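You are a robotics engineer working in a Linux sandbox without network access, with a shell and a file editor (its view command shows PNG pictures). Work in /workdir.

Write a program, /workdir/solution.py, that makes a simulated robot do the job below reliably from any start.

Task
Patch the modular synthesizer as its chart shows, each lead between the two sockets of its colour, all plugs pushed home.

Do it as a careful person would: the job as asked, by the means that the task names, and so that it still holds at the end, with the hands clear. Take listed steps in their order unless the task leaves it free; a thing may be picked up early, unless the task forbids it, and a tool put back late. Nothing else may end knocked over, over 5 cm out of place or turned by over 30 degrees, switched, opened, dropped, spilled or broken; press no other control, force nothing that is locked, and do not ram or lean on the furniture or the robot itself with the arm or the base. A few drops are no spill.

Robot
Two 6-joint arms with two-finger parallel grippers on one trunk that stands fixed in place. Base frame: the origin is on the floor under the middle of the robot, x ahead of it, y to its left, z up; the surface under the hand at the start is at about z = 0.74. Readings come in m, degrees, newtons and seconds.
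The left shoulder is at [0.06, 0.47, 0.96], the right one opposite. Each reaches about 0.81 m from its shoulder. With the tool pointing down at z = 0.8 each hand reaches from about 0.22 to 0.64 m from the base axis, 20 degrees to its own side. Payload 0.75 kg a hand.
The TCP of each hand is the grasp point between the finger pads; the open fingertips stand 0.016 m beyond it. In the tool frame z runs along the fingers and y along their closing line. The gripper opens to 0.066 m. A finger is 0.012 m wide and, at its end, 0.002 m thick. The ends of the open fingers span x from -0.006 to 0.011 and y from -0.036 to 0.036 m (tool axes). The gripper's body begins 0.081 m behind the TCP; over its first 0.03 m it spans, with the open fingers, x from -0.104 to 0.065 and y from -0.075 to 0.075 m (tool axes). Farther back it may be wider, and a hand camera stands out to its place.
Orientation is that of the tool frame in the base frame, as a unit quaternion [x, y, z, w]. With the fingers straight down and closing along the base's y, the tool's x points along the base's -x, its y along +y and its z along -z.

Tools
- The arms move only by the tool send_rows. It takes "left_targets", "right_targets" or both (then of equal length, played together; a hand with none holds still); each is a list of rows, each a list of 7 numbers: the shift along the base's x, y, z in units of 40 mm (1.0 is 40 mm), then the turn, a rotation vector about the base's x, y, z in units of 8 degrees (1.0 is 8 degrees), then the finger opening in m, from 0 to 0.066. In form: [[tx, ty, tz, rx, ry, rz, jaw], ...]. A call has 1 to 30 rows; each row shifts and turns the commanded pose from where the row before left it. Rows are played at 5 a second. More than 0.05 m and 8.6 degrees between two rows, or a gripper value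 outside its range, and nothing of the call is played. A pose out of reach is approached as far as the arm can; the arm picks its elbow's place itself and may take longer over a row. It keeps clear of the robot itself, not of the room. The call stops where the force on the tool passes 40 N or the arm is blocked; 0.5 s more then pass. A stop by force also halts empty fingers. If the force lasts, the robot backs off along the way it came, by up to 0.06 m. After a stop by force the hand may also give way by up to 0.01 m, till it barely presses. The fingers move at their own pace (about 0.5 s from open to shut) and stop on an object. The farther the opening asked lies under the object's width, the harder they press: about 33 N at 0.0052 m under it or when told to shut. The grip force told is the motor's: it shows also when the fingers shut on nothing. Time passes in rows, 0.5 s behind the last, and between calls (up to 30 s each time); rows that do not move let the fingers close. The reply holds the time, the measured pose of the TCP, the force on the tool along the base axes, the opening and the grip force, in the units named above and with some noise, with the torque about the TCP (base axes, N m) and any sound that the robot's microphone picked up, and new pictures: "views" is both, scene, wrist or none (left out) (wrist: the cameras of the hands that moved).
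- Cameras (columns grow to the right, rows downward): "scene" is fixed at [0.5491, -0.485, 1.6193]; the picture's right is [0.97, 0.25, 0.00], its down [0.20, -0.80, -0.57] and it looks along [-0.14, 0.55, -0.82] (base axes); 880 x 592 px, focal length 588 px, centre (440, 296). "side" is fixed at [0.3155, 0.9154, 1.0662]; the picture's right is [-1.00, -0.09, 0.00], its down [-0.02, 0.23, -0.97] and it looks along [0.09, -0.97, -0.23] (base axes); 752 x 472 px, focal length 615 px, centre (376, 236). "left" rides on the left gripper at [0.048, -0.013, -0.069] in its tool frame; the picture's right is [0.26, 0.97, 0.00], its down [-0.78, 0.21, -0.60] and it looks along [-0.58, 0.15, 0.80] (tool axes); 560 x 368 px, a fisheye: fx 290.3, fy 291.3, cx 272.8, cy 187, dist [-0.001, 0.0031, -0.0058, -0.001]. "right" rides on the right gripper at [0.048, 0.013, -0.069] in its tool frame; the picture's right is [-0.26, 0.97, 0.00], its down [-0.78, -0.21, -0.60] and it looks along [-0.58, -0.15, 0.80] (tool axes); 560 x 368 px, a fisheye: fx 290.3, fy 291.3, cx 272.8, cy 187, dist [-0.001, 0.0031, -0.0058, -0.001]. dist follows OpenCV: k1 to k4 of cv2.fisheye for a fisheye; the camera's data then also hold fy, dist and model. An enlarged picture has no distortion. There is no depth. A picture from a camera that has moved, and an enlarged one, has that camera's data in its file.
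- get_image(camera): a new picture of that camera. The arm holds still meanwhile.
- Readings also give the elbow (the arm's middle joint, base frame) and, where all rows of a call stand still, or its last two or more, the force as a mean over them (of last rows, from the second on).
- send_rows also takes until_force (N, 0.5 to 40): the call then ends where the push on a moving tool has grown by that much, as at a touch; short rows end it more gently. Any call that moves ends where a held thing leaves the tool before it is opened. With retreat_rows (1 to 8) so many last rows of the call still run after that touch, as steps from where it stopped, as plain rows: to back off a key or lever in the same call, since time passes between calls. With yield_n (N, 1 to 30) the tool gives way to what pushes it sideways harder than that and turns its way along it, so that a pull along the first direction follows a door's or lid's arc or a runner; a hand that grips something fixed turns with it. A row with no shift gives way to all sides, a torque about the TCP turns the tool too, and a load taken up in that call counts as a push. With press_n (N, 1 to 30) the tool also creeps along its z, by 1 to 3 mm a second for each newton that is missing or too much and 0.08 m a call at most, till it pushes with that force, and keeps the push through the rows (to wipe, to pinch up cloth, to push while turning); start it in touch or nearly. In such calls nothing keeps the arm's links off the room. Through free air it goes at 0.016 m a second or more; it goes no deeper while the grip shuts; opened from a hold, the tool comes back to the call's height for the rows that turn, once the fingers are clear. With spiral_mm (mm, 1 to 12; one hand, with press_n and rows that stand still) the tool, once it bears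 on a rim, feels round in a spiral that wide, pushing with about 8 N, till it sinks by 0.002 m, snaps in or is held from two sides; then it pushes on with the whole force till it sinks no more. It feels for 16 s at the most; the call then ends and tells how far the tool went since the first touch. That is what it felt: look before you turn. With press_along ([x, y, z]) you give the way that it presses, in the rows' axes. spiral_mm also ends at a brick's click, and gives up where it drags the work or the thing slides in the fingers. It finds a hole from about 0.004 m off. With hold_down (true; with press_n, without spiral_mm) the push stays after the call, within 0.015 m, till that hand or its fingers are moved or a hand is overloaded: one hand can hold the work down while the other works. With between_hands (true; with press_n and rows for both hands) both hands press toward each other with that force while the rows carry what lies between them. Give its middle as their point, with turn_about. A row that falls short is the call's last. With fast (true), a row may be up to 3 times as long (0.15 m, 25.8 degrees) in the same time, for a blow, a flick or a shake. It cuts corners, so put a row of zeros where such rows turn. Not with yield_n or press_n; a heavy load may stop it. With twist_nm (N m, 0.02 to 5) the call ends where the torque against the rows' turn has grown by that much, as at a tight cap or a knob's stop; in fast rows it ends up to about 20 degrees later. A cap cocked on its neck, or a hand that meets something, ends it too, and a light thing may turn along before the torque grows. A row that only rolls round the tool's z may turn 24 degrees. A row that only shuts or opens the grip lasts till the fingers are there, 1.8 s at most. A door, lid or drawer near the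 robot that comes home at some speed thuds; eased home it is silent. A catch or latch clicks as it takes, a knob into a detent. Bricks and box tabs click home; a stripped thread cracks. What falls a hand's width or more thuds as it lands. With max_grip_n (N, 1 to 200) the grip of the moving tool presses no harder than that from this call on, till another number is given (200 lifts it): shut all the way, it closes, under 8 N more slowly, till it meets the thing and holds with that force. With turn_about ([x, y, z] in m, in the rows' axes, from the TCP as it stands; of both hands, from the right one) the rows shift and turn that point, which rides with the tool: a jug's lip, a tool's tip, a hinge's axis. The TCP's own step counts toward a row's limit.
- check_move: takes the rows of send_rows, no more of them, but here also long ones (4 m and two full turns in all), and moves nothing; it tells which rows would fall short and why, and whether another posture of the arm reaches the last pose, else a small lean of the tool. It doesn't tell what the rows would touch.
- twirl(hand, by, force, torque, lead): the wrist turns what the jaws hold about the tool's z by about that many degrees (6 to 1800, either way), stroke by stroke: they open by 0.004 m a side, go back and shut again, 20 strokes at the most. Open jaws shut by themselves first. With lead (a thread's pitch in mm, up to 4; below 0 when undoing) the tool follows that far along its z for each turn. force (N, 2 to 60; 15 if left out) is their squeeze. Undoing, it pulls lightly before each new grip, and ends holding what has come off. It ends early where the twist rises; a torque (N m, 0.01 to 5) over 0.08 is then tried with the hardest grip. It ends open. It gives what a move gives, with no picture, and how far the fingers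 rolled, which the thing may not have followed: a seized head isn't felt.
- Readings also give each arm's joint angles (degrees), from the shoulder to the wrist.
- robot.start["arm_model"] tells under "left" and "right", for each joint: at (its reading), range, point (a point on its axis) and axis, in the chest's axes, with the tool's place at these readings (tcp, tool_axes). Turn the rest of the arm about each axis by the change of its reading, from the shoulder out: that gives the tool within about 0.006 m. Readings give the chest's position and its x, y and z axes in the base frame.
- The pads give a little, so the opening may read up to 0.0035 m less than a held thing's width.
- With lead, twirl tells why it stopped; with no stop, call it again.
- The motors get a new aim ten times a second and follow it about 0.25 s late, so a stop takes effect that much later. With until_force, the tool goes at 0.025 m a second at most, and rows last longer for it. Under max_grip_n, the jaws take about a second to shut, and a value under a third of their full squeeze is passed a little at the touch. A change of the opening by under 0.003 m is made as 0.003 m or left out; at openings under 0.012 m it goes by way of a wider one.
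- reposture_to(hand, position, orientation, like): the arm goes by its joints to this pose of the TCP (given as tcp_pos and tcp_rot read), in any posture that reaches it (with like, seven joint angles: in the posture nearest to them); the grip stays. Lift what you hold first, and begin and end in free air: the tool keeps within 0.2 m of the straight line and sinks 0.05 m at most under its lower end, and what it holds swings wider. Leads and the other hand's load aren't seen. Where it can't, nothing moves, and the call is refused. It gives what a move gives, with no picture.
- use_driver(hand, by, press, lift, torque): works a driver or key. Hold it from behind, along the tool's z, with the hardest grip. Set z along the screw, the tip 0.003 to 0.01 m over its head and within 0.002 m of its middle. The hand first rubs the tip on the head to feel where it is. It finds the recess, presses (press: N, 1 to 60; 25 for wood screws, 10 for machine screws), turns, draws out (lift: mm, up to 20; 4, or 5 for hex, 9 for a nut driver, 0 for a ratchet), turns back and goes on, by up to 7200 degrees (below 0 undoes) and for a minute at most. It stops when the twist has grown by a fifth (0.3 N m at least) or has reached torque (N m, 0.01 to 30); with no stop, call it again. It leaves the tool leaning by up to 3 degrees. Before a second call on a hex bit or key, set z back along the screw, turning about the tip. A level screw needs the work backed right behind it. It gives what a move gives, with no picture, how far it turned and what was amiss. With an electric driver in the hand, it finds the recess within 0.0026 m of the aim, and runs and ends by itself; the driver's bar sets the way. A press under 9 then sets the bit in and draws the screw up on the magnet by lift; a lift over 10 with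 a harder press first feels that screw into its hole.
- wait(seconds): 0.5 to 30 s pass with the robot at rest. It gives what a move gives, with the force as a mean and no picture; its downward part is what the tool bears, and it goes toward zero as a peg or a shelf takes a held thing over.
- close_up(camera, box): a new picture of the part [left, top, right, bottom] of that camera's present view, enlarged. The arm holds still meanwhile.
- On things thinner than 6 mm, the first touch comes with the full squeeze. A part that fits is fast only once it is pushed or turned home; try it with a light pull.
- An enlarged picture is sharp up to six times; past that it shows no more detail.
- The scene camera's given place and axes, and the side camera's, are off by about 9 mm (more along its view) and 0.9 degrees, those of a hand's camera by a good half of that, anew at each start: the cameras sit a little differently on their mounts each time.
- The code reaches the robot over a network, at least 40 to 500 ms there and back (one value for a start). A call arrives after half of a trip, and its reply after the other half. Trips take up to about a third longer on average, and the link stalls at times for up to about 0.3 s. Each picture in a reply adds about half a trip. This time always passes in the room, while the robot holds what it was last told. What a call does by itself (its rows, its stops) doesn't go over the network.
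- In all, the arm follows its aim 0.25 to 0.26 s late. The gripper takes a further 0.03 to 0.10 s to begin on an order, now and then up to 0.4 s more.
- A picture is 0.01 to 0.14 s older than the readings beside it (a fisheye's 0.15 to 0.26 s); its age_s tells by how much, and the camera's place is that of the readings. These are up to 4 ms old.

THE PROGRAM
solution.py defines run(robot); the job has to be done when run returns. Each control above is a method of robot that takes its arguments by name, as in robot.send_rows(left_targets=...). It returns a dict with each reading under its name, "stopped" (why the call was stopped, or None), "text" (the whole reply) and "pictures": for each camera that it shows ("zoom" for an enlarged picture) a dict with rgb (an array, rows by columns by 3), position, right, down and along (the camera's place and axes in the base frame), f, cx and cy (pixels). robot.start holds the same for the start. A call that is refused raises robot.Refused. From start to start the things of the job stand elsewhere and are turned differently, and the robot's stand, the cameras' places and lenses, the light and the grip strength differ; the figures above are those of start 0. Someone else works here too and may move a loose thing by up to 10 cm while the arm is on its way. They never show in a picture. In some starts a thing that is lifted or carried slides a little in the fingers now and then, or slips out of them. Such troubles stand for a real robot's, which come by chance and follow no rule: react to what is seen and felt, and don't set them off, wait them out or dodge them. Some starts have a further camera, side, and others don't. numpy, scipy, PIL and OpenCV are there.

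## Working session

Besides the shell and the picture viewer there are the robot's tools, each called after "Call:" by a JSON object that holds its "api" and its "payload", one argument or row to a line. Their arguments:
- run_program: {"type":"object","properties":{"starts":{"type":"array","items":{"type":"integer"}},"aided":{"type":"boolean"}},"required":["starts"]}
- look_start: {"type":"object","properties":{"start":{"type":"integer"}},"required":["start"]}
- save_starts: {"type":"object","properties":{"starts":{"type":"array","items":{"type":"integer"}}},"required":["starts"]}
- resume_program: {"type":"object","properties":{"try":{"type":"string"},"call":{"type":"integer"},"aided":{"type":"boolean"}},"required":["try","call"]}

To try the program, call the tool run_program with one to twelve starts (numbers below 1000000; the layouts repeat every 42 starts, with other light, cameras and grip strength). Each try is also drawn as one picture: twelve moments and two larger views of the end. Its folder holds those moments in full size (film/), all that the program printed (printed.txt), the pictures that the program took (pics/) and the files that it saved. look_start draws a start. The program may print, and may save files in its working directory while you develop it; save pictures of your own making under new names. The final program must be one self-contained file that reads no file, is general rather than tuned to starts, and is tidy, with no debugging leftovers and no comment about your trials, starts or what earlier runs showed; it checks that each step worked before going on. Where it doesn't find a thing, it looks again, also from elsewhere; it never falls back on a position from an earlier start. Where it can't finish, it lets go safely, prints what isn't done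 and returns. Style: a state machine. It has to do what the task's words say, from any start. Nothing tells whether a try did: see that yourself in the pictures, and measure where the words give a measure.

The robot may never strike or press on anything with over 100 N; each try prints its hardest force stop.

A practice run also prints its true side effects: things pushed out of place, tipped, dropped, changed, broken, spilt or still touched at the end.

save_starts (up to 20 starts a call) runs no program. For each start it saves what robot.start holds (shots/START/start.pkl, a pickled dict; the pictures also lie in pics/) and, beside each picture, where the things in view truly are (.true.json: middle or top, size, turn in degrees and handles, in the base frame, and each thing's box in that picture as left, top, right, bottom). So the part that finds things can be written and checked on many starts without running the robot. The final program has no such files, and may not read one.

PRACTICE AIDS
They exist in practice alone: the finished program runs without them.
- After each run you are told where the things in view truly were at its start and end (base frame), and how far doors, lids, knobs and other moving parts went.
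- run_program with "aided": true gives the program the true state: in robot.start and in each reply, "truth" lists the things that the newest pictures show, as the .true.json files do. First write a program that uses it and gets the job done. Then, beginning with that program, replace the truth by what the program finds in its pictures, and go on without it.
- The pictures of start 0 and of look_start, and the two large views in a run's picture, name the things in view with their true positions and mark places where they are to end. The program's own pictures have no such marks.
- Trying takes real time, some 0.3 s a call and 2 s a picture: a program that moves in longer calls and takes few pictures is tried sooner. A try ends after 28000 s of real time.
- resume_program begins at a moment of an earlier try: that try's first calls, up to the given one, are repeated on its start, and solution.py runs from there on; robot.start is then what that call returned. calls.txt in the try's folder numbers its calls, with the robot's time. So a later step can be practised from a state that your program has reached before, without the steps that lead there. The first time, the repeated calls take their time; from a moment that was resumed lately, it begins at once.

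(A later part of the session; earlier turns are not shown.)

```bash
cd /workdir && cat src/j_work.py
```

```text
class Lead:
    """A lead of the chart, and how the work on it stands."""

    def __init__(self, colour, pair):
        self.colour, self.pair = colour, tuple(sorted(pair))
        self.sockets = self.pair  # in the order in which they are to be filled
        self.ways = {}  # for each hand as the inserter: the cost and the order of the sockets
        self.inserter = None
        self.last_seen = None
        self.decoys = []  # places where a plug seemed to lie but could not be taken
        self.heading, self.shunned = None, []  # the inserting tool's heading, and those tried at this socket
        self.tried = []  # places at which the plug did not get from one hand to the other
        self.standing = None  # the panel's pose as the inserter sees it, while a plug stands in its socket
        self.setbacks, self.streak = 0, 0  # in all, and since it was last picked up or a plug went home


class Worker:
    """Moving, looking and gripping, as the states of the job use them."""

    def __init__(self, robot):
        self.rig = Rig(robot)
        self.hands = self.rig.hands
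        self.room = Room()
        self.planner = Planner(self.hands, self.room)
        self.lead = None

    def other(self, hand):
        return self.hands[self.hands[0] is hand]

    def travel(self, goals, speed=1.0):
        """Bring one or both tools to their poses by a clear route."""
        routes, faults = self.planner.routes({hand: hand.arm.posture(pose) for hand, pose in goals.items()})
        note("travel", faults) if faults > 3 else None
        if faults > 20:
            raise Setback("there is no clear route")
        self.rig.follow(routes, speed)
        for hand, goal in goals.items():
            if hand.pose.gap(goal)[0] > 0.025:
                raise Setback(f"the {hand.name} hand did not arrive")

    def park(self, *hands):
        goals = {hand: Pose((0.33, 0.33 * SIDE[hand.name], 1.02), tool(0, 5)) for hand in hands}
        if any(hand.pose.gap(goal)[0] > 0.03 for hand, goal in goals.items()):
            self.travel(goals)

    def sight(self, hand, point, radius, floor=0.0):
        other = self.other(hand)
        return Sight(self.rig.look(hand, point, radius), hand, self.lead.colour, other if other.hold else None, floor)

    def see(self, hand, guess, reach, depth, swing=20):
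        """The likeliest plug near a guess and its merit, from a new picture."""
        return self.sight(hand, guess.ahead(-BARREL_LENGTH / 2).p, reach + 0.035).find(guess, reach, depth, swing)

    def see_held(self, hand, holder):
        """The plug in the other hand, however it has turned there."""
        sight, found = self.sight(hand, holder.plug.ahead(-0.005).p, 0.07), []
        for swing in (0, 35, -35, 70, -70, 100, -100):
            plug, merit = sight.find(holder.pose @ swivelled(holder.held, swing), 0.022, 0.025, 25)
            found.append((merit - 0.1 * (swing != 0), plug))
            if merit > SEEN:
                break
        merit, plug = max(found, key=lambda entry: entry[0])
        if merit < GLIMPSED:
            raise Setback(f"the plug in the {holder.name} hand cannot be seen")
        return plug

    def inspect(self, hand, sight=None):
        """Measure how the held plug sits in the fingers. With no picture given, it may have turned far."""
        sigma, swings = ((0.001, 0.0005, 0.002, 1, 4), [0]) if sight else ((0.002, 0.0007, 0.003, 2, 6), [0, 18, -18, 36, -36])
        sight, found = sight or self.sight(hand, hand.plug.ahead(-0.01).p, 0.045), []
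        for swing in swings:
            plug, merit = sight.settle(hand.pose @ swivelled(hand.held, swing), vec(*sigma))
            if merit > GLIMPSED or not swing:
                found.append((merit - 0.08 * (swing != 0), hand.pose.inverse() @ plug))
            if merit > SEEN:
                break
        merit, held = max(found, key=lambda entry: entry[0])
        hand.held = hand.held.toward(plug_pose(held.p, held.z, (0, 1, 0)), ramp(merit, 0, 0.2))
        note("held", hand.name, hand.held.p * 1e3, lean_of(hand.held), f"{merit:.2f}", hand.width * 1e3)

    def watch(self, hand, plug):
        """Wait till a hanging plug has stopped swinging, and tell where it hangs."""
        seen = []
        for _ in range(14):
            found, merit = self.see(hand, plug, 0.025, 0.025)
            if merit < GLIMPSED:
                raise Setback("the hanging plug is out of sight")
            seen = seen[-2:] + [found]
            places = np.array([found.ahead(GRIP_SPOT["barrel"]).p for found in seen])
            plug = plug_pose(places.mean(0), sum(found.z for found in seen)).ahead(-GRIP_SPOT["barrel"])
            note("watch", (places[-1] - places.mean(0)) @ hand.eye.R * 1e3, f"{merit:.2f}")
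            if len(seen) == 3 and length(places - places.mean(0)).max() < 0.002:
                break
            self.rig.wait(CHANCE.uniform(3, 5))
        return plug

    def take(self, hand, plug, part, aim, stops=()):
        """Close in on a plug, look by look, and grip that part of it; aim(plug) is the tool's pose for the grip."""
        seen, spot = plug, GRIP_SPOT[part]
        for back in (*stops, 0, 0, 0):
            self.rig.go(hand, aim(plug).ahead(-back))
            found, merit = self.see(hand, seen, 0.01 + back / 4, 0.012 + back / 5)
            if merit < SEEN and back > 0.03:
                raise Setback(f"the {self.lead.colour} plug is not where it was expected")
            if merit > GLIMPSED:
                seen = found
                plug = seen if back else plug.shifted(seen.ahead(spot).p - plug.ahead(spot).p)
            miss = np.abs(aim(plug).local(hand.pose.p))
            note("take", back * 1e3, aim(plug).local(hand.pose.p) * 1e3, f"{merit:.2f}")
            if back == 0 and np.all(miss < (0.002, 0.003, 0.0018)):
                break
        else:
            self.rig.go(hand, hand.pose)
            if np.any(miss > (0.005, 0.006, 0.004)):
                raise Setback(f"the {hand.name} hand does not get at the {part}")
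        held = hand.pose.inverse() @ seen.ahead(spot)
        self.rig.grip(hand, 0, rows=2)
        low, high = (0.0038, 0.0075) if part == "pin" else (0.0105, 0.0145)
        note("width", hand.width * 1e3)
        if not low < hand.width < high:
            raise Setback(f"the {hand.name} hand missed the {part}")
        hand.hold, hand.held = part, plug_pose(held.p * (1, 0, 1), held.z * (1, 0, 1), (0, 1, 0)).ahead(-spot)

    def let_go(self, hand, back=0.055):
        hand.hold = None
        self.rig.grip(hand, 0.026)
        self.rig.go(hand, within_reach(hand, hand.pose.ahead(-back)))

    def pass_plug(self, giver, taker, lean=None):
        """Let the taker grip the free part of the plug that the giver holds, and the giver let go."""
        part = "barrel" if giver.hold == "pin" else "pin"
        self.inspect(giver)
        for _ in range(3):
            give, take, faults = plan_pass(self.planner, giver, taker, lean, self.lead.tried)
            self.lead.tried.append(take.ahead(-Arm.HAND).p)
            note("pass", faults, (give @ giver.held).p * 1e3, (give @ giver.held).z)
            if faults > 30:
                raise Setback("there is no room to pass the plug")
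            taker.jaw = 0.028
            self.travel({giver: give, taker: take.ahead(-0.055)}, 0.8)
            plug = self.see_held(taker, giver)
            turned = (lean_of(giver.pose.inverse() @ plug) - lean_of(giver.held) + 180) % 360 - 180
            note("seen off by", (plug.p - giver.plug.p) * 1e3, turned)
            if abs(turned) < 15:
                self.take(taker, plug, part, functools.partial(following, take, give @ giver.held), (0.02,))
                self.lead.tried = []
                self.let_go(giver)
                self.inspect(taker)
                return
            giver.held = swivelled(giver.held, turned)
        raise Setback("the plug keeps turning in the fingers")

    def sight_socket(self, hand, panel, socket):
        """Look at the held plug and the rings around it; returns the panel's pose and the tip's place from the socket."""
        sight = self.sight(hand, hand.plug.p, 0.06, panel.world(SOCKETS[socket])[2] - 0.001)
        self.inspect(hand, sight)
        sight.floor = 0.0
        free = [other for other in SOCKETS if other not in self.room.seated]
        traced, rings = trace_rings(sight, panel, free, [hand.plug], hand.plug.ahead(PIN_LENGTH).p)
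        panel = traced if rings > 0.3 else panel
        tip = hand.plug.ahead(PIN_LENGTH).p - panel.world(SOCKETS[socket])
        note("tip", tip * 1e3, "rings", rings, "panel", (panel.world(SOCKETS[socket]) - self.room.panel.world(SOCKETS[socket])) * 1e3)
        return panel, tip, rings

    def climb(self, hand, height):
        """Lift a hand from among the cords, step by step; where one catches on it, go back down, turn and try again."""
        start = hand.pose
        for twist in (0, 25, -25, 50, -50):
            low = Pose(start.p, rot_z(math.radians(twist)) @ start.R)
            steps = [within_reach(hand, low.shifted(rise * UP)) for rise in np.linspace(0, height, 4)]
            if twist:
                self.rig.go(hand, start, steps[0])
            for step in steps[1:]:
                self.rig.go(hand, step)
                note("climb", twist, (step.p - hand.pose.p) * 1e3)
                if hand.pose.gap(step)[0] > 0.01:
                    break
            else:
                return
        raise Setback(f"the {hand.name} hand is caught in a cord")
```

```bash
cd /workdir && cat src/k_job.py
```

```text
LEAD_PATIENCE, JOB_PATIENCE = 16, 45  # setbacks after which a lead, or the whole job, is given up


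class Job(Worker):
    """The state machine: each state is a method that does one step and returns the next state.

    One hand, the helper, holds a lead up by the pin of one plug. The other, the inserter, catches the hanging
    plug by its barrel and pushes it home, then takes the second plug from the helper and pushes that home.
    """

    def __init__(self, robot):
        super().__init__(robot)
        self.refusal = robot.Refused
        self.surveyed = False
        self.leads = []
        self.proud = []  # sockets whose plugs would not go home
        self.setbacks = 0

    def run(self, state=None):
        state = state or self.calibrate
        while state:
            try:
                state = self.step(state)
            except (Setback, self.refusal) as setback:
                print(f"{state.__name__}: {setback}")
                state = self.recover

    def step(self, state):
        return state()

    def open_sockets(self, lead=None):
        return [socket for socket in (lead or self.lead).sockets if socket not in self.room.seated]

    def calibrate(self):
        """Find where each hand's camera truly sits, from its view of its own fingertips."""
        self.park(*self.hands)
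        for hand in self.hands:
            views = []
            for opening in (OPEN, 0.03):
                self.rig.grip(hand, opening)
                self.rig.wait(0.5)
                views.append((self.rig.picture(hand, (110, 40, 450, 340)), hand.pose, hand.width))
            hand.lens_shift, merit = camera_offset(views)
            hand.gains = white_balance(views[0][0].rgb)
            note("lens", hand.lens_shift * 1e3, f"{merit:.2f}", hand.gains)
            self.rig.grip(hand, OPEN)
        return self.survey

    def survey(self):
        """Look at the panel from several sides: that gives its place and the errors of the joints' readings."""
        target, views = vec(0.43, -0.04, PANEL_Z), []
        panel, count = find_rings(self.rig.overview(target, 0.3))
        note("overview", count, panel.p * 1e3)
        target[:2] = panel.p[:2] if count >= 12 else target[:2]
        for hand in self.hands[::-1]:
            wanted = len(views) + 4
            for turned, tilt, roll in ((0, 15, 0), (-45, 20, 20), (45, 20, -20), (0, 40, 0), (-25, 30, -15), (25, 30, 15), (0, 25, 0)):
                pose = plan_view(hand, target, 0.26, turned, tilt, roll)
                if pose and len(views) < wanted:
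                    self.travel({hand: pose})
                    panel, count = find_rings(self.rig.picture(hand, (40, 0, 520, 280)))
                    note("view", hand.name, turned, tilt, count)
                    if count >= 9 and not views:
                        target = panel.p
                    if count >= 14:
                        views.append((hand, hand.q - hand.offsets, hand.pose.inverse() @ panel))
                        self.room.panel = solve_offsets(views, self.hands)
                        target = self.room.panel.p
            self.park(hand)
            if len(views) < wanted - 2:
                raise Setback(f"the {hand.name} camera does not find the sockets")
        note("survey", self.room.panel.p * 1e3, heading_of(self.room.panel.R[:, 0]), *[np.degrees(h.offsets) for h in self.hands])
        self.surveyed = True
        return self.decide

    def read_chart(self):
        """Read which sockets each colour joins; a reading counts if it finds every colour on just two."""
        target = self.room.panel.p + (0.28, 0.04, 0.04)
        for (distance, part, tilt), hand in itertools.product(((0.38, 0.5, 40), (0.34, 0.2, 45), (0.42, 0.8, 50)), self.hands):
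            pose = plan_view(hand, target, distance, -part * bearing(hand, target), tilt)
            if not pose:
                continue
            self.travel({hand: pose})
            camera = self.rig.picture(hand, (60, 0, 500, 300))
            self.park(hand)
            chart, merit = find_chart(camera, hand.gains, self.room.panel)
            marked = read_dots(camera, chart)
            note("chart", f"{merit:.2f}", chart.p * 1e3, marked)
            if merit > 0.3:
                self.room.chart, target = chart, chart.p
                if "unclear" not in marked and all(len(pair) == 2 for pair in marked.values()):
                    self.leads = [Lead(colour, pair) for colour, pair in marked.items()]
                    return self.decide
        raise Setback("the chart cannot be read")

    def choose_lead(self):
        """Choose the next lead so that the patched cords will be least in the way of those that follow."""
        leads = {lead.pair: lead for lead in self.leads if self.open_sockets(lead) and lead.setbacks < LEAD_PATIENCE}
        if not leads:
            return self.finish
        ways = plan_order(self.room, self.hands, list(leads))
        ways.sort(key=lambda way: way[0] + 2 * leads[way[1]].setbacks + 20 * len(self.open_sockets(leads[way[1]])))
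        lead = self.lead = leads[ways[0][1]]
        lead.ways = {hand: (cost, sockets) for cost, pair, hand, sockets in ways[::-1] if pair == lead.pair}
        seated = [socket for socket in lead.pair if socket in self.room.seated]
        self.planner.anchor = over_socket(self.room.panel, seated[0], 0, 0) if seated else None
        return self.pick

    def decide(self):
        """Choose the next step from what is known and what the hands hold."""
        lead, anchor, holding = self.lead, self.planner.anchor, any(hand.hold for hand in self.hands)
        if self.setbacks >= JOB_PATIENCE:
            return self.lay_down if holding else self.finish
        if lead and lead.standing:
            return self.push_home if lead.inserter.hold else self.regrip
        if not holding:
            return self.survey if not self.surveyed else self.choose_lead if self.leads else self.read_chart
        if lead.setbacks >= LEAD_PATIENCE or not self.surveyed or (lead.streak >= 4 and not anchor):
            return self.lay_down
        helper = self.other(lead.inserter)
        if lead.inserter.hold and (helper.hold or anchor) and self.grip_serves():
            return self.insert
        return self.hand_back if not helper.hold else self.hand_over if anchor else self.catch

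    def best_seating(self, held=None):
        """The least cost of filling the next socket with this grip or any, and the lean and the posture that go with it."""
        anchor = self.planner.anchor
        seating = Seating(self.room, self.lead.inserter, self.open_sockets()[0], held)
        costs = seating.cost(self.room.arches(), anchor and anchor.p)
        best = np.unravel_index(costs.argmin(), costs.shape)
        return costs[best], lean_of(held) if held else LEANS[best[0]], seating.postures[0][best]

    def grip_serves(self):
        hand = self.lead.inserter
        fingertips = hand.held.local(vec(FINGER_X, 0, FINGER_TIP))
        return (hand.hold == "barrel" and 12 < lean_of(hand.held) < 50 and -0.024 < fingertips[2] < -0.0045
                and self.best_seating(hand.held)[0] < self.best_seating()[0] + 10)

    def loose_plugs(self, sight):
        """The plugs that lie on the table or the panel and have not proved decoys, with their merits."""
        found = [entry for floor in (TABLE_Z, PANEL_Z)[:1 + (self.lead.setbacks > 0)] for entry in sight.lying(floor + BARREL_RADIUS)]
        return [(plug, merit) for plug, merit in found if not self.room.hides(plug.p, sight.eye)
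                and self.room.gap(beads(plug.p, plug.ahead(-PLUG_BACK).p, 3, 0.0)) < 0.025]

    def find_lead(self):
        """Look for the lead's loose plugs: where they were last seen, then all round the box and on it."""
        lead, spots = self.lead, [(x, side * 0.25) for x in (-0.11, 0.02, 0.15) for side in (1, -1)]
        spots += [(-0.16, 0), (0, 0), (0.18, 0)] + [(x, side * 0.4) for x in (-0.08, 0.08) for side in (1, -1)]
        places = [self.room.panel.world(vec(x, y, TABLE_Z - PANEL_Z)) for x, y in spots]
        places = [(place, True) for place in ([] if lead.last_seen is None else [lead.last_seen]) + places]
        while places:
            place, roughly = places.pop(0)
            hand = min(self.hands, key=lambda hand: norm(place - hand.arm.shoulder))
            pose = plan_view(hand, place, 0.29, *CHANCE.uniform(-12, 12, 1) * min(lead.setbacks, 3))
            if not pose:
                continue
            hand.jaw = OPEN
            self.park(self.other(hand))
            self.travel({hand: pose})
            camera = self.rig.picture(hand, (40, 0, 520, 300))
            for other in self.leads:
                if other.last_seen is None and other is not lead:
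                    other.last_seen = next((plug.p for plug, _ in self.loose_plugs(Sight(camera, hand, other.colour))), None)
            sight = Sight(camera, hand, lead.colour)
            found = [(plug, merit) for plug, merit in self.loose_plugs(sight) if near_any(plug.p, lead.decoys, 0.03) < 1.5][:2]
            note("lying", *[np.r_[plug.p * 1e3, heading_of(plug.z), merit * 100] for plug, merit in found])
            if found and roughly and norm(found[0][0].p - place) > 0.1:
                places.insert(0, (found[0][0].p, False))
            elif found:
                return sight, found
        lead.decoys = []
        raise Setback(f"the {lead.colour} lead is nowhere to be seen")

    def pick(self):
        """Lift the lead by one plug: the helper takes a pin, or else the inserter a barrel."""
        lead, plans, (sight, found) = self.lead, [], self.find_lead()
        for (plug, merit), hand, part in itertools.product(found, self.hands, ("pin", "barrel")):
            goal, faults, dislike = plan_pick(self.room, sight, hand, plug, part)
            inserter = hand if part == "barrel" else self.other(hand)
            dislike += 2 * faults + 5 * over(0.8 - merit) + 3 * (part == "barrel") + 4 * near_any(plug.p, lead.decoys, 0.03)
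            if faults < 15:
                plans.append((dislike + lead.ways[inserter][0], inserter, hand, part, plug, goal, faults))
        if not plans:
            lead.decoys += [plug.p for plug, _ in found]
            raise Setback(f"the {lead.colour} lead lies out of reach")
        _, lead.inserter, hand, part, plug, goal, faults = min(plans, key=lambda plan: plan[0])
        lead.sockets, lead.last_seen = lead.ways[lead.inserter][1], plug.p
        lead.decoys.append(plug.p)
        note("pick", hand.name, part, faults, "inserter", lead.inserter.name, lead.sockets)
        self.park(self.other(hand))
        hand.jaw = PICK_OPENING[part]
        self.travel({hand: goal.ahead(-0.055)})
        self.take(hand, plug, part, lambda seen: off_the_ground(following(goal, plug, seen), seen, part), (0.055, 0.02))
        lead.streak, lead.decoys, lead.tried = 0, [], []
        self.rig.go(hand, within_reach(hand, hand.pose.shifted(0.05 * UP)))
        if not self.planner.anchor:
            self.rig.go(hand, within_reach(hand, hand.pose.shifted(vec(over(SAFE_X - hand.pose.p[0]), 0, 0.27))), speed=0.7)
        self.inspect(hand)
        return self.decide

    def hand_back(self):
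        """The inserter holds the plug at an angle that does not serve: the helper takes it by the pin."""
        self.pass_plug(self.lead.inserter, self.other(self.lead.inserter))
        return self.decide

    def hand_over(self):
        """The inserter takes the second plug from the helper, at the lean that its socket asks for."""
        self.pass_plug(self.other(self.lead.inserter), self.lead.inserter, self.best_seating()[1])
        return self.decide

    def hang_lead(self):
        """Bring the hands to where the inserter faces the hanging plug; if it holds that plug, it lets it hang."""
        lead, catcher, holder = self.lead, self.lead.inserter, self.other(self.lead.inserter)
        _, lean, onward = self.best_seating()
        hold, plug, faults = plan_catch(self.planner, holder, catcher, lean, onward, lead.tried)
        note("catch", faults, hold.p * 1e3, plug.p * 1e3, heading_of(-plug.R[:, 0]), lean)
        goal = catching(catcher, plug, lean)
        lead.tried.append(goal.ahead(-Arm.HAND).p)
        catcher.jaw = catcher.jaw if catcher.hold else OPEN
        self.travel({catcher: before(goal, plug, 0.1), holder: hold}, 0.6)
        if catcher.hold:
            self.rig.go(catcher, before(goal, plug, 0.025))
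            catcher.hold = None
            self.rig.grip(catcher, OPEN)
            self.rig.go(catcher, before(goal, plug, 0.1))
        return plug, goal

    def catch(self):
        """The inserter takes the hanging plug by its barrel, at the lean that its socket asks for."""
        hand, (expected, goal) = self.lead.inserter, self.hang_lead()
        aim = functools.partial(following, goal, expected)
        self.rig.wait(4)
        plug, merit = self.see(hand, expected, 0.06, 0.05, 30)
        note("hanging off by", (plug.p - expected.p) * 1e3, plug.z, f"{merit:.2f}")
        if merit < SEEN:
            raise Setback("the hanging plug cannot be seen")
        self.rig.go(hand, before(aim(plug), expected, 0.04))
        self.take(hand, self.watch(hand, plug), "barrel", aim)
        self.rig.go(hand, before(hand.pose, expected, 0.1))
        self.inspect(hand)
        if not self.grip_serves():
            raise Setback("the plug sits askew in the fingers")
        self.lead.tried = []
        return self.decide

    def lay_down(self):
        """Put the lead down, to begin afresh with it or to leave it."""
        if all(hand.hold for hand in self.hands):
            with contextlib.suppress(Setback):
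                self.hang_lead()
        hand, *others = sorted((hand for hand in self.hands if hand.hold), key=lambda hand: hand is self.lead.inserter)
        with contextlib.suppress(Setback):
            for other in others:
                self.let_go(other)
            self.park(self.other(hand))
            if not self.planner.anchor:
                spot = vec(0.4, self.room.panel.p[1] + 0.27 * SIDE[hand.name], TABLE_Z + 0.06)
                axes = tool(bearing(hand, spot), 10)
                self.travel({hand: Pose(spot + (-0.05, 0.08 * SIDE[hand.name], 0.28), axes)}, 0.6)
                self.rig.go(hand, Pose(spot, axes), speed=0.6)
            lower = hand.pose.shifted(-np.arange(0, 0.3, 0.005)[:, None] * UP)
            plug, q = lower @ hand.held, hand.arm.posture(lower)
            gaps = np.minimum(self.room.gap(body(hand, q)), self.room.gap(beads(plug.ahead(PIN_LENGTH).p, plug.ahead(-PLUG_BACK).p, 3, 0.007)))
            self.rig.go(hand, lower[np.argmax((gaps < 0.008) | (hand.arm.strain(q, 8) > 0))])
        self.lead.last_seen = hand.plug.p
        self.let_go(hand)
        return self.decide

    def insert(self):
        """Carry the plug over its socket; the helper comes along with the other one."""
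        lead, socket, panel = self.lead, self.open_sockets()[0], self.room.panel
        hand, helper = lead.inserter, self.other(lead.inserter)
        lead.heading, waiting, faults = plan_insertion(self.planner, hand, helper, socket, lead.shunned)
        lead.shunned.append(lead.heading)
        note("insert", socket, faults, "heading", lead.heading, (waiting.p - panel.world(SOCKETS[socket])) * 1e3)
        if not helper.hold:
            self.park(helper)
        goals = {hand: over_socket(panel, socket, lead.heading, HOVER) @ hand.held.inverse()}
        self.travel(goals | ({helper: waiting} if helper.hold else {}), 0.8)
        self.inspect(hand)
        if not self.grip_serves():
            raise Setback("the plug has shifted in the fingers")
        return self.find_hole

    def find_hole(self):
        """Lower the pin onto the socket by sight; where it lands on the rim, lift it and aim again."""
        lead, socket, panel = self.lead, self.open_sockets()[0], self.room.panel
        hand, aside = lead.inserter, np.zeros(3)

        def aim(height):
            return over_socket(panel, socket, lead.heading, PIN_LENGTH + height).shifted(aside) @ hand.held.inverse()

        for attempt in range(8):
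            for height in (0.018, 0.01) if attempt == 0 else (0.01,):
                self.rig.go(hand, hand.pose.shifted(over(aim(0.004).p[2] - hand.pose.p[2]) * UP), aim(height))
                panel, tip, rings = self.sight_socket(hand, panel, socket)
            if rings < 0.3:
                self.surveyed = bool(self.room.seated) or lead.streak == 0
                raise Setback("the socket cannot be seen")
            self.rig.go(hand, aim(0.003), aim(-0.005), speed=0.3)
            for _ in range(4):
                above = tip[2]
                panel, tip, _ = self.sight_socket(hand, panel, socket)
                if norm(tip[:2]) > (0.0035 if tip[2] < -0.002 else 0.0017) or tip[2] > above - 0.001:
                    break
                if tip[2] < -0.011:
                    lead.standing, lead.streak = panel, 0
                    return self.push_home
                self.rig.go(hand, hand.pose.shifted((-0.016 - tip[2] if tip[2] < -0.003 else -0.005) * UP))
            aside = CHANCE.normal(size=3) * (0.0007, 0.0007, 0) * (attempt > 1)
        raise Setback("the pin does not find the hole")

    def push_home(self):
        """Push the plug that stands in its socket till it snaps in, let go, and see that it is home."""
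        lead, hand, socket = self.lead, self.lead.inserter, self.open_sockets()[0]
        snaps, spot = self.rig.snaps, lead.standing.world(SOCKETS[socket])
        upright = hand.pose.shifted((spot - hand.plug.ahead(-0.02).p) * (1, 1, 0))
        for force in (16, 21, 24, 27, 30, 30):
            self.rig.push_down(hand, upright.shifted((hand.pose.p - upright.p) * UP), force)
            note("push", force, (hand.plug.p - spot) * 1e3, self.rig.snaps - snaps)
            if self.rig.snaps > snaps or hand.plug.p[2] < spot[2] - 0.004:
                break
        self.rig.go(hand, hand.pose)
        self.let_go(hand, 0.03)
        plug, merit = self.standing_plug()
        note("after", (plug.p - spot) * 1e3, f"{merit:.2f}")
        if self.rig.snaps == snaps and (merit < FAINT or plug.p[2] > spot[2] + 0.002):
            if lead.streak < 4:
                raise Setback("the plug is not home")
            self.proud.append(socket)
        self.room.seated[socket], lead.standing, lead.shunned, lead.streak = lead.colour, None, [], 0
        self.planner.anchor = over_socket(self.room.panel, socket, 0, 0) if self.open_sockets() else None
        self.climb(hand, 0.06)
        return self.decide

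    def standing_plug(self):
        """The plug in the socket at hand as the inserter sees it, and its merit."""
        lead = self.lead
        guess = over_socket(lead.standing, self.open_sockets()[0], lead.heading, 0.006)
        sight = self.sight(lead.inserter, guess.p, 0.05, guess.p[2] - 0.007)
        return sight.settle(guess, vec(0.0015, 0.0015, 0.006, 2, 2))

    def regrip(self):
        """Take the plug that stands in its socket by the barrel again."""
        lead, (plug, merit) = self.lead, self.standing_plug()
        if merit < FAINT or lead.streak > 7:
            lead.standing = None
            raise Setback("the plug is no longer in its socket")
        goal = Pose(plug.p, tool(lead.heading)) @ grip_on("barrel", lean_of(lead.inserter.held)).inverse()
        self.take(lead.inserter, plug, "barrel", functools.partial(following, goal, plug))
        return self.push_home

    def recover(self):
        """Draw back from whatever went wrong, and start again from what the hands hold."""
        self.setbacks += 1
        if self.setbacks > JOB_PATIENCE + 3:
            return self.finish
        if self.lead:
            self.lead.setbacks += 1
            self.lead.streak += 1
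        for hand in self.hands:
            with contextlib.suppress(Setback, self.refusal):
                if not hand.hold and hand.jaw < OPEN:
                    self.let_go(hand, 0.03)
                if hand.pose.p[2] < PANEL_Z + HOVER and not (self.lead and self.lead.standing and hand is self.lead.inserter):
                    self.climb(hand, min(PANEL_Z + HOVER + 0.02 - hand.pose.p[2], 0.07))
        return self.decide

    def finish(self):
        """Take the hands away, and tell what is not done."""
        for hand in self.hands * 2:
            with contextlib.suppress(Setback, self.refusal):
                if hand.hold:
                    self.let_go(hand)
                self.park(hand)
        undone = [] if self.leads else ["the chart is not read"]
        undone += [f"the {lead.colour} lead is not patched" for lead in self.leads if self.open_sockets(lead)]
        undone += [f"a {self.room.seated[socket]} plug is not home" for socket in self.proud]
        print("Not done: " + "; ".join(undone) if undone else "All leads are patched.")
```

```bash
cd /workdir && cat src/e_sight.py src/f_plug.py
```

```text
# Finger shape in the tool frame; widths and thickness grow with the distance from the tip.
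FINGER_X, FINGER_TIP = 0.003, 0.016
FINGER_HALF, FINGER_FLARE = 0.005, 0.218
FINGER_THICK, FINGER_WEDGE, FINGER_SPLAY = 0.0013, 0.413, 0.042


def behind_fingers(hand, eye, points, margin=0.0008):
    """Which of the points the hand's own fingers hide from the eye."""
    start, ends = hand.pose.local(eye), hand.pose.local(points)
    half, inner = FINGER_HALF + FINGER_FLARE * FINGER_TIP + margin, hand.width / 2
    hidden = np.zeros(ends.shape[:-1], bool)
    for side in (1, -1):
        normals = np.array([(0, -side, 0), (0, side, FINGER_WEDGE), (1, 0, FINGER_FLARE), (-1, 0, FINGER_FLARE), (0, 0, 1)])
        limits = vec(margin - inner, inner + FINGER_THICK + FINGER_WEDGE * FINGER_TIP + margin,
                     half + FINGER_X, half - FINGER_X, FINGER_TIP + margin)
        rates = (ends - start) @ normals.T + 1e-12
        crossings = (limits - normals @ start) / rates
        enter = np.where(rates < 0, crossings, 0).max(-1)
        hidden |= enter < np.minimum(np.where(rates > 0, crossings, 1).min(-1), 0.985)
    return hidden


class Edges:
    """The edges in a picture, and the means to lay a model's outline on them."""

    def __init__(self, camera):
        self.camera = camera
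        image = cv2.GaussianBlur(np.sqrt(camera.rgb.astype(np.float32) + 6), (0, 0), 0.9)
        slope = (cv2.Sobel(image, -1, 1, 0) + 1j * cv2.Sobel(image, -1, 0, 1)) / 8
        square = (slope ** 2).mean(2)
        self.squares = cv2.GaussianBlur(np.dstack([square.real, square.imag]).astype(np.float32), (0, 0), 0.7)
        self.grain = max(0.02, 1.5 * float(np.median(np.sqrt(length(self.squares)))))

    def pull(self, axes, points, tangents, shown, pivot, stiffness, so_far, reach):
        """One step that lays outlines on their likeliest edges within `reach` pixels, and each point's support.

        The step is a shift and a turn about the pivot, in the given axes; the outlines may be many.
        """
        uv = self.camera.project(points)
        along = self.camera.project(points + 1e-4 * tangents) - uv
        normal = unit(along[..., ::-1] * (1, -1))
        steps = np.arange(-reach - 1, reach + 2)
        squares = pixels_at(self.squares, uv[..., None, :] + normal[..., None, :] * steps[:, None])
        doubled = np.stack([normal[..., 0] ** 2 - normal[..., 1] ** 2, 2 * normal[..., 0] * normal[..., 1]], -1)
        strength = np.sqrt(over(3 * (squares * doubled[..., None, :]).sum(-1) - 2 * length(squares)))
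        before, middle, after = strength[..., :-2], strength[..., 1:-1], strength[..., 2:]
        places = steps[1:-1] + np.clip(0.5 * (before - after) / np.minimum(before - 2 * middle + after, -1e-6), -0.5, 0.5)
        weights = ((middle > before) & (middle >= after) & np.asarray(shown)[..., None]) * over(1 - self.grain / (middle + 1e-9)) ** 2
        axes = axes.T[:, None, None]
        motions = np.concatenate([np.broadcast_to(axes, (3, *points.shape)), np.cross(axes, points - pivot[..., None, :])])
        effects = np.moveaxis(((self.camera.project(points + 1e-5 * motions) - uv) * normal).sum(-1), 0, -1) / 1e-5
        step = np.zeros_like(so_far)
        for spread in np.maximum(np.geomspace(reach / 2, reach / 5, 3), 0.8):
            odds = weights * np.exp(-0.5 * ((places - effects @ step[..., None]) / spread) ** 2)
            total = odds.sum(-1) + 1e-9
            tug = np.swapaxes(effects * (total / (total + 0.15))[..., None], -1, -2) / (4 * spread ** 2)
            aims = (odds * places).sum(-1) / total
            step = np.linalg.solve(tug @ effects + stiffness, tug @ aims[..., None] - stiffness @ so_far[..., None])[..., 0]
        return step, odds.max(-1)


def nudged(pose, step, pivot):
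    """A pose shifted, and turned about a pivot, by a step in its own axes."""
    centre = Pose(pivot, pose.R)
    return centre @ Pose(step[..., :3], turn(step[..., 3:])) @ centre.inverse() @ pose


def finger_outline(opening):
    """Points on the outline of both fingertips as the hand's camera sees them, with outward directions."""
    def corner(side, edge, back, outer):
        thickness = FINGER_THICK + FINGER_WEDGE * back if outer else FINGER_SPLAY * back
        return vec(FINGER_X + edge * (FINGER_HALF + FINGER_FLARE * back),
                   side * (opening / 2 + thickness), FINGER_TIP - back)

    points, normals = [], []
    for side in (1, -1):
        for a, b, normal, count in (((1, 0, 0), (-1, 0, 0), (0, -side, 0), 6), ((-1, 0, 0), (-1, 0.025, 0), (0, -side, 0), 12),
                                    ((1, 0, 1), (1, 0.025, 1), (0.7, 0, 0.7), 14), ((1, 0, 0), (1, 0, 1), (0.7, 0, 0.7), 2)):
            parts = (np.arange(count)[:, None] + 0.5) / count
            points.extend(corner(side, *a) * (1 - parts) + corner(side, *b) * parts)
            normals += [normal] * count
    return np.array(points), np.array(normals, float)


def camera_offset(views):
    """How far a hand's camera truly sits from its given place (tool frame), and how well that fits.

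    Each view is a picture of the dark fingertips against the table, with the tool's pose and opening.
    """
    images = [np.log(cv2.GaussianBlur(camera.rgb.max(2).astype(np.float32), (0, 0), 0.8) + 15) for camera, _, _ in views]
    shift = np.zeros(3)
    for span, count, across in ((0.018, 25, 0.0012), (0.002, 9, 0.0005), (0.0008, 9, 0.0003), (0.0003, 7, 0.0002)):
        shifts = shift + np.array(list(itertools.product(np.linspace(-span, span, count), repeat=3)))
        merits = 0
        for image, (camera, pose, opening) in zip(images, views):
            points, normals = finger_outline(opening)
            outside, inside = (camera.sample(image, pose.world(points + k * across * normals - shifts[:, None]))
                               for k in (1, -1))
            merits = merits + np.clip(outside - inside, -0.8, 0.8).mean(1) / len(views)
        shift = shifts[merits.argmax()]
    return shift, merits.max()
# A plug's frame has its origin at the front of the barrel and its z toward the tip of the pin.
PIN_LENGTH, PIN_RADIUS, TIP_RADIUS = 0.030, 0.00315, 0.00175
BARREL_LENGTH, BARREL_RADIUS = 0.030, 0.007
CONE_LENGTH, CONE_RADII, CORD_RADIUS = 0.010, (0.0045, 0.003), 0.0022
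PLUG_BACK = BARREL_LENGTH + CONE_LENGTH
MAP_STEP, STENCIL_HALF = 0.001, 46
SEEN, GLIMPSED, FAINT = 0.45, 0.3, 0.08  # merits from which a fitted plug is believed: anywhere, near a guess, in a socket

TABLE_RGB = vec(118, 140, 112)
PALETTE = {"red": (190, 50, 40), "orange": (225, 120, 35), "yellow": (216, 190, 60), "pink": (230, 140, 165),
           "purple": (119, 70, 146), "blue": (52, 93, 160), "white": (234, 224, 203)}


def chroma(rgb):
    """Colour as a complex number: its angle is the hue, its size the saturation."""
    r, g, b = np.moveaxis(np.asarray(rgb, np.float32), -1, 0)
    return ((r - g) + 1j * ((r + g) / 2 - b)) / (r + g + b + 12)


def likeness(rgb, colour):
    """From 0 to 1, how much each white-balanced pixel looks like the plastic of that colour."""
    seen, wanted, light = chroma(rgb), chroma(PALETTE[colour]), rgb.max(-1)
    if colour == "white":
        return (ramp(np.abs(seen - wanted), 0.065, 0.03) * ramp(light, 40, 110)).astype(np.float32)
    ratio = seen / wanted
    hue = ramp(np.abs(np.angle(ratio, deg=True)), *((19, 9) if colour in ("red", "orange", "yellow") else (36, 20)))
    saturation = ramp(np.abs(ratio), 0.3, 0.6) * ramp(np.abs(ratio), 2.5, 1.9)
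    return (hue * saturation * ramp(light, 18, 45)).astype(np.float32)


def plug_pose(origin, axis, across=(0.6, 0.8, 0.01)):
    """A plug's frame with its y as near to `across` as the axis allows."""
    x = unit(np.cross(across, axis))
    return Pose(origin, np.c_[x, np.cross(unit(axis), x), unit(axis)])


def outline_table():
    """Where a plug can show edges: rows of place along it, radius, taper, and angle round it or side of a flank."""
    taper = (CONE_RADII[0] - CONE_RADII[1]) / CONE_LENGTH
    flanks = [(s, PIN_RADIUS, 0) for s in np.linspace(0.002, PIN_LENGTH - 0.003, 10)]
    flanks += [(-s, BARREL_RADIUS, 0) for s in np.linspace(0.001, BARREL_LENGTH - 0.002, 13)]
    flanks += [(-BARREL_LENGTH - s, CONE_RADII[0] - taper * s, taper) for s in np.linspace(0.002, CONE_LENGTH - 0.001, 4)]
    rims = [(s, radius, 0, math.tau * (k + 0.5) / count) for s, radius, count in
            ((PIN_LENGTH, TIP_RADIUS, 8), (0, BARREL_RADIUS, 22), (0.0004 - BARREL_LENGTH, BARREL_RADIUS - 0.0003, 22)) for k in range(count)]
    table = np.array([(*flank, side) for flank in flanks for side in (1, -1)] + rims)
    return *table.T, np.arange(len(table)) < 2 * len(flanks)


OUTLINE = outline_table()


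def plug_outline(plugs, eye):
    """Points on the edges of plugs as seen from the eye, the edges' directions, and which points the plug does not hide."""
    s, radius, taper, angle, flank = OUTLINE
    height = ((eye - plugs.p) * plugs.z).sum(-1, keepdims=True)
    facing = eye - plugs.p - height * plugs.z
    distance = length(facing)[..., None]
    axes = np.stack([facing / distance, np.cross(plugs.z, facing / distance), plugs.z], -2)
    angle = np.where(flank, angle * np.arccos(np.clip((radius + taper * (height - s)) / distance, -0.9, 0.9)), angle)
    cos, sin = np.cos(angle), np.sin(angle)
    x, y = radius * cos, radius * sin
    tangents = np.stack([np.where(flank, taper * cos, -sin), np.where(flank, taper * sin, cos), flank + 0 * x], -1)
    nearest = (x * (x - distance) + y * y) / ((x - distance) ** 2 + y * y)
    shown = np.ones(x.shape, bool)
    for ends, girth in (((0, PIN_LENGTH - 0.002), PIN_RADIUS), ((0.001 - BARREL_LENGTH, 0), BARREL_RADIUS),
                        ((-PLUG_BACK - 0.01, -BARREL_LENGTH), CONE_RADII[1]), ((0, PIN_LENGTH), TIP_RADIUS)):
        enter, leave = np.sort([np.clip((end - s) / (height - s + 1e-9), 0, 1) for end in ends], axis=0)
        t = np.clip(nearest, enter, leave)
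        shown &= (leave - enter < 1e-4) | (np.hypot(x + t * (distance - x), y - t * y) > girth - 0.00005)
    return plugs.p[..., None, :] + np.stack([x, y, s + 0 * x], -1) @ axes, tangents @ axes, shown


def plug_stencil(plug, eye, plane):
    """How a plug shows on a map of that plane: its colour (sum 1) against its surroundings (sum -1), and its edges' directions."""
    def cells(points):
        start, ends = plane.local(eye), plane.local(points)
        return (start + (ends - start) * start[2] / (start[2] - ends[..., 2:]))[..., :2] / MAP_STEP + STENCIL_HALF

    def shape(*rims):
        corners = cells(plug.world([radius * compass(angle) + s * UP for s, radius in rims for angle in range(0, 360, 30)]))
        hull = cv2.convexHull(np.round(8 * corners[:, ::-1]).astype(np.int32))
        return cv2.fillConvexPoly(np.zeros((2 * STENCIL_HALF + 1,) * 2, np.float32), hull, 1, shift=3)

    barrel = shape((0, BARREL_RADIUS - 0.001), (-BARREL_LENGTH, BARREL_RADIUS - 0.001))
    cord = shape((-BARREL_LENGTH, CONE_RADII[0]), (-PLUG_BACK - 0.006, CORD_RADIUS))
    rest = 1 - cv2.dilate(np.maximum(barrel, cord), np.ones((3, 3)))
    around = shape((0.004, BARREL_RADIUS + 0.004), (-PLUG_BACK, BARREL_RADIUS + 0.003)) * rest
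    pin = shape((0, PIN_RADIUS - 0.001), (PIN_LENGTH, PIN_RADIUS - 0.001)) * rest
    colour = sum(weight * mask / (mask.sum() + 1) for weight, mask in ((0.8, barrel), (0.2, cord), (-0.65, around), (-0.35, pin)))
    points, tangents, shown = plug_outline(plug, eye)
    places, along = cells(points[shown]), cells(points[shown] + 1e-4 * tangents[shown]) - cells(points[shown])
    edges = np.zeros(colour.shape, np.complex64)
    np.add.at(edges, tuple(np.clip(np.round(places).astype(int), 0, 2 * STENCIL_HALF).T), -(unit(along) @ (1, 1j)) ** 2 / 65)
    return np.dstack([colour, edges.real, edges.imag]).astype(np.float32)


class Sight:
    """A picture from a hand's camera, prepared for finding plugs of one colour."""

    def __init__(self, camera, hand, colour, other=None, floor=0.0):
        self.camera, self.hand, self.other, self.floor, self.eye = camera, hand, other, floor, camera.pose.p
        self.colour, self.rgb = colour, cv2.GaussianBlur(camera.rgb.astype(np.float32) * hand.gains, (0, 0), 0.8)
        self.like = likeness(self.rgb, colour)
        self.edges = Edges(camera)

    def visible(self, points):
        shown = self.camera.sees(points) & (points[..., 2] > self.floor) & ~behind_fingers(self.hand, self.eye, points)
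        return shown & ~behind_fingers(self.other, self.eye, points, 0.002) if self.other else shown

    def evidence(self, points):
        """Above zero where the colour shows, below where it does not, zero where the view is blocked."""
        return ((self.camera.sample(self.like, points) - 0.4) * self.visible(points)).astype(np.float32)

    def clutter(self, points):
        """From 0 to 1, how much leads of other colours show at the points."""
        rgb = self.camera.sample(self.rgb, points)
        return np.max([likeness(rgb, colour) for colour in PALETTE if colour != self.colour], axis=0)

    def map_of(self, plane, reach):
        """The points of a plane within reach of its origin, and the colour and edge directions there and a stencil beyond."""
        points = plane_points(plane, *[reach + STENCIL_HALF * MAP_STEP] * 2, MAP_STEP)
        uv, shown = self.camera.project(points), self.visible(points)
        blur = 0.5 * MAP_STEP * self.camera.focal[0] / norm(plane.p - self.eye)
        image = pixels_at(cv2.GaussianBlur(np.sqrt(self.rgb + 6), (0, 0), blur), uv)
        squares = (((cv2.Sobel(image, -1, 0, 1) + 1j * cv2.Sobel(image, -1, 1, 0)) / 8) ** 2).mean(2)
        edges = squares / (np.abs(squares) + 0.03) * cv2.erode(shown.astype(np.uint8), np.ones((3, 3)))
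        layers = np.dstack([(pixels_at(self.like, uv) - 0.4) * shown, edges.real, edges.imag]).astype(np.float32)
        return points[STENCIL_HALF:-STENCIL_HALF, STENCIL_HALF:-STENCIL_HALF], layers

    def search(self, guess, reach, depth, swing):
        """Rough poses of plugs near a guess, best first: `reach` across the view, `depth` along it, `swing` in degrees."""
        middle = guess.ahead(-BARREL_LENGTH / 2).p
        plane, found = plug_pose(middle, middle - self.eye, guess.z), []
        angles = np.linspace(-swing, swing, 1 + 2 * math.ceil(swing / 5))
        plugs = [Pose(middle, turn(math.radians(angle) * plane.z) @ guess.R).ahead(BARREL_LENGTH / 2) for angle in angles]
        stencils = [plug_stencil(plug, self.eye, plane) for plug in plugs]
        span = math.log(1 + depth / norm(middle - self.eye))
        for scale in np.linspace(-span, span, 1 + 2 * math.ceil(span / 0.11)):
            layer = Pose(self.eye + math.exp(scale) * (middle - self.eye), plane.R)
            points, layers = self.map_of(layer, reach)
            stray = 0.1 * np.sum((points - layer.p) ** 2, -1) / reach ** 2 + 0.04 * (scale / span) ** 2
            for angle, plug, stencil in zip(angles, plugs, stencils):
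                merit = cv2.matchTemplate(layers, stencil, cv2.TM_CCORR) - stray - 0.04 * (angle / swing) ** 2
                spot = points[np.unravel_index(merit.argmax(), merit.shape)]
                found.append((merit.max(), Pose(spot, turn_onto(plane.z, unit(spot - self.eye)) @ plug.R).ahead(BARREL_LENGTH / 2)))
        poses = []
        for _, plug in sorted(found, key=lambda entry: -entry[0]):
            if len(poses) < 10 and sum(norm(np.cross(plug.p - other.p, unit(other.p - self.eye))) < 0.008 for other in poses) < 4:
                poses.append(plug)
        return poses

    def settle(self, guess, sigma, starts=()):
        """The plug whose outline lies best on the picture's edges, and its merit from about 0 to 1.

        `sigma` tells how far it may be from the guess: along the plug's x, y, z, and in degrees about its x and y.
        """
        sigma, middle = np.r_[sigma[:3], np.radians(sigma[3:]), 1e-3], guess.ahead(-BARREL_LENGTH / 2)
        seeds = [np.r_[middle.local(start.ahead(-BARREL_LENGTH / 2).p), rotvec_of(turn_onto(UP, start.z @ guess.R))]
                 for start in starts or [guess]]
        scatter = np.minimum(sigma, vec(0.002, 0.002, 0.002, 0.2, 0.2, 0) if starts else sigma)
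        steps = np.vstack([seeds, np.resize(seeds, (40, 6)) + CHANCE.normal(size=(40, 6)) * scatter])
        pixels_per_metre = self.camera.focal[0] / norm(middle.p - self.eye)
        for reach, keep in ((0.0025, 60), (0.0015, 16), (0.001, 8), (0.0006, 5), (0.0005, 1)):
            plugs = nudged(guess, steps, middle.p)
            points, tangents, shown = plug_outline(plugs, self.eye)
            shown &= self.visible(points)
            step, support = self.edges.pull(guess.R, points, tangents, shown, plugs.ahead(-BARREL_LENGTH / 2).p,
                                            np.diag(sigma ** -2), steps, max(3, round(reach * pixels_per_metre)))
            merits = (support - 0.2 * shown).sum(1) / 60 + 0.5 * self.colouring(plugs)
            steps = steps + step
            order = np.argsort(0.01 * ((steps / sigma) ** 2).sum(1) - merits)[:keep]
            steps, merit = steps[order], float(merits[order[0]])
        return nudged(guess, steps[0], middle.p), merit

    def colouring(self, plugs):
        """How well the colour fills the barrels of plugs, and stops beside them and at their pins; from about 0 to 1."""
        across = unit(np.cross(plugs.z, plugs.p - self.eye))
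        inside = [(s, side) for s in np.linspace(-0.027, -0.003, 5) for side in (-0.0045, 0, 0.0045)]
        beside = [(s, side) for s in (-0.024, -0.015, -0.006) for side in (-0.0095, 0.0095)]
        pin = [(s, side) for s in (0.008, 0.015, 0.022) for side in (-0.0015, 0.0015)]
        return sum(weight * self.evidence(plugs.p[..., None, :] + np.array(spots) @ np.stack([plugs.z, across], -2)).mean(-1)
                   for weight, spots in ((1, inside), (-0.6, beside), (-0.4, pin)))

    def find(self, guess, reach, depth=0.02, swing=20):
        """The likeliest plug near a guess, and its merit."""
        spread = max(reach, depth) / 2
        plug, merit = self.settle(guess, vec(spread, spread, spread, swing / 2, swing / 2), self.search(guess, reach, depth, swing))
        return plug, merit * (self.colouring(plug) > 0.05)

    def lying(self, height):
        """All plugs that lie at about this height with their merits, best first."""
        plane, found = Pose(self.eye + self.camera.pose.z * (height - self.eye[2]) / self.camera.pose.z[2], np.eye(3)), []
        points, layers = self.map_of(plane, 0.24)
        points, layers = points[::2, ::2], cv2.pyrDown(layers)
        plugs = [plug_pose(plane.p, compass(angle), compass(angle + 90)).ahead(BARREL_LENGTH / 2) for angle in range(0, 360, 8)]
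        merits = np.array([cv2.matchTemplate(layers, 4 * cv2.pyrDown(plug_stencil(plug, plane.p + UP, plane)), cv2.TM_CCORR)
                           for plug in plugs])
        best = merits.max(0)
        tops = np.argwhere((best > 0.45) & (best == cv2.dilate(best, np.ones((9, 9)))))
        for i, j in sorted(tops, key=lambda top: -best[tuple(top)])[:6]:
            rough = plugs[merits[:, i, j].argmax()].shifted(points[i, j] - plane.p)
            plug, merit = self.settle(rough, vec(0.004, 0.004, 0.004, 10, 4), [rough])
            if merit > SEEN and all(norm(plug.p - other.p) > 0.012 for other, _ in found):
                found.append((plug, merit))
        return sorted(found, key=lambda entry: -entry[1])


def white_balance(rgb):
    """Gains that give the green table top, which fills much of the picture, its known colour."""
    pixels = rgb[::4, ::4].reshape(-1, 3).astype(np.float32)
    table = pixels[(np.abs(chroma(pixels) - chroma(TABLE_RGB)) < 0.06) & (pixels[:, 1] > 70)]
    return (TABLE_RGB / np.median(table, axis=0) if len(table) > 500 else np.ones(3)).astype(np.float32)
```

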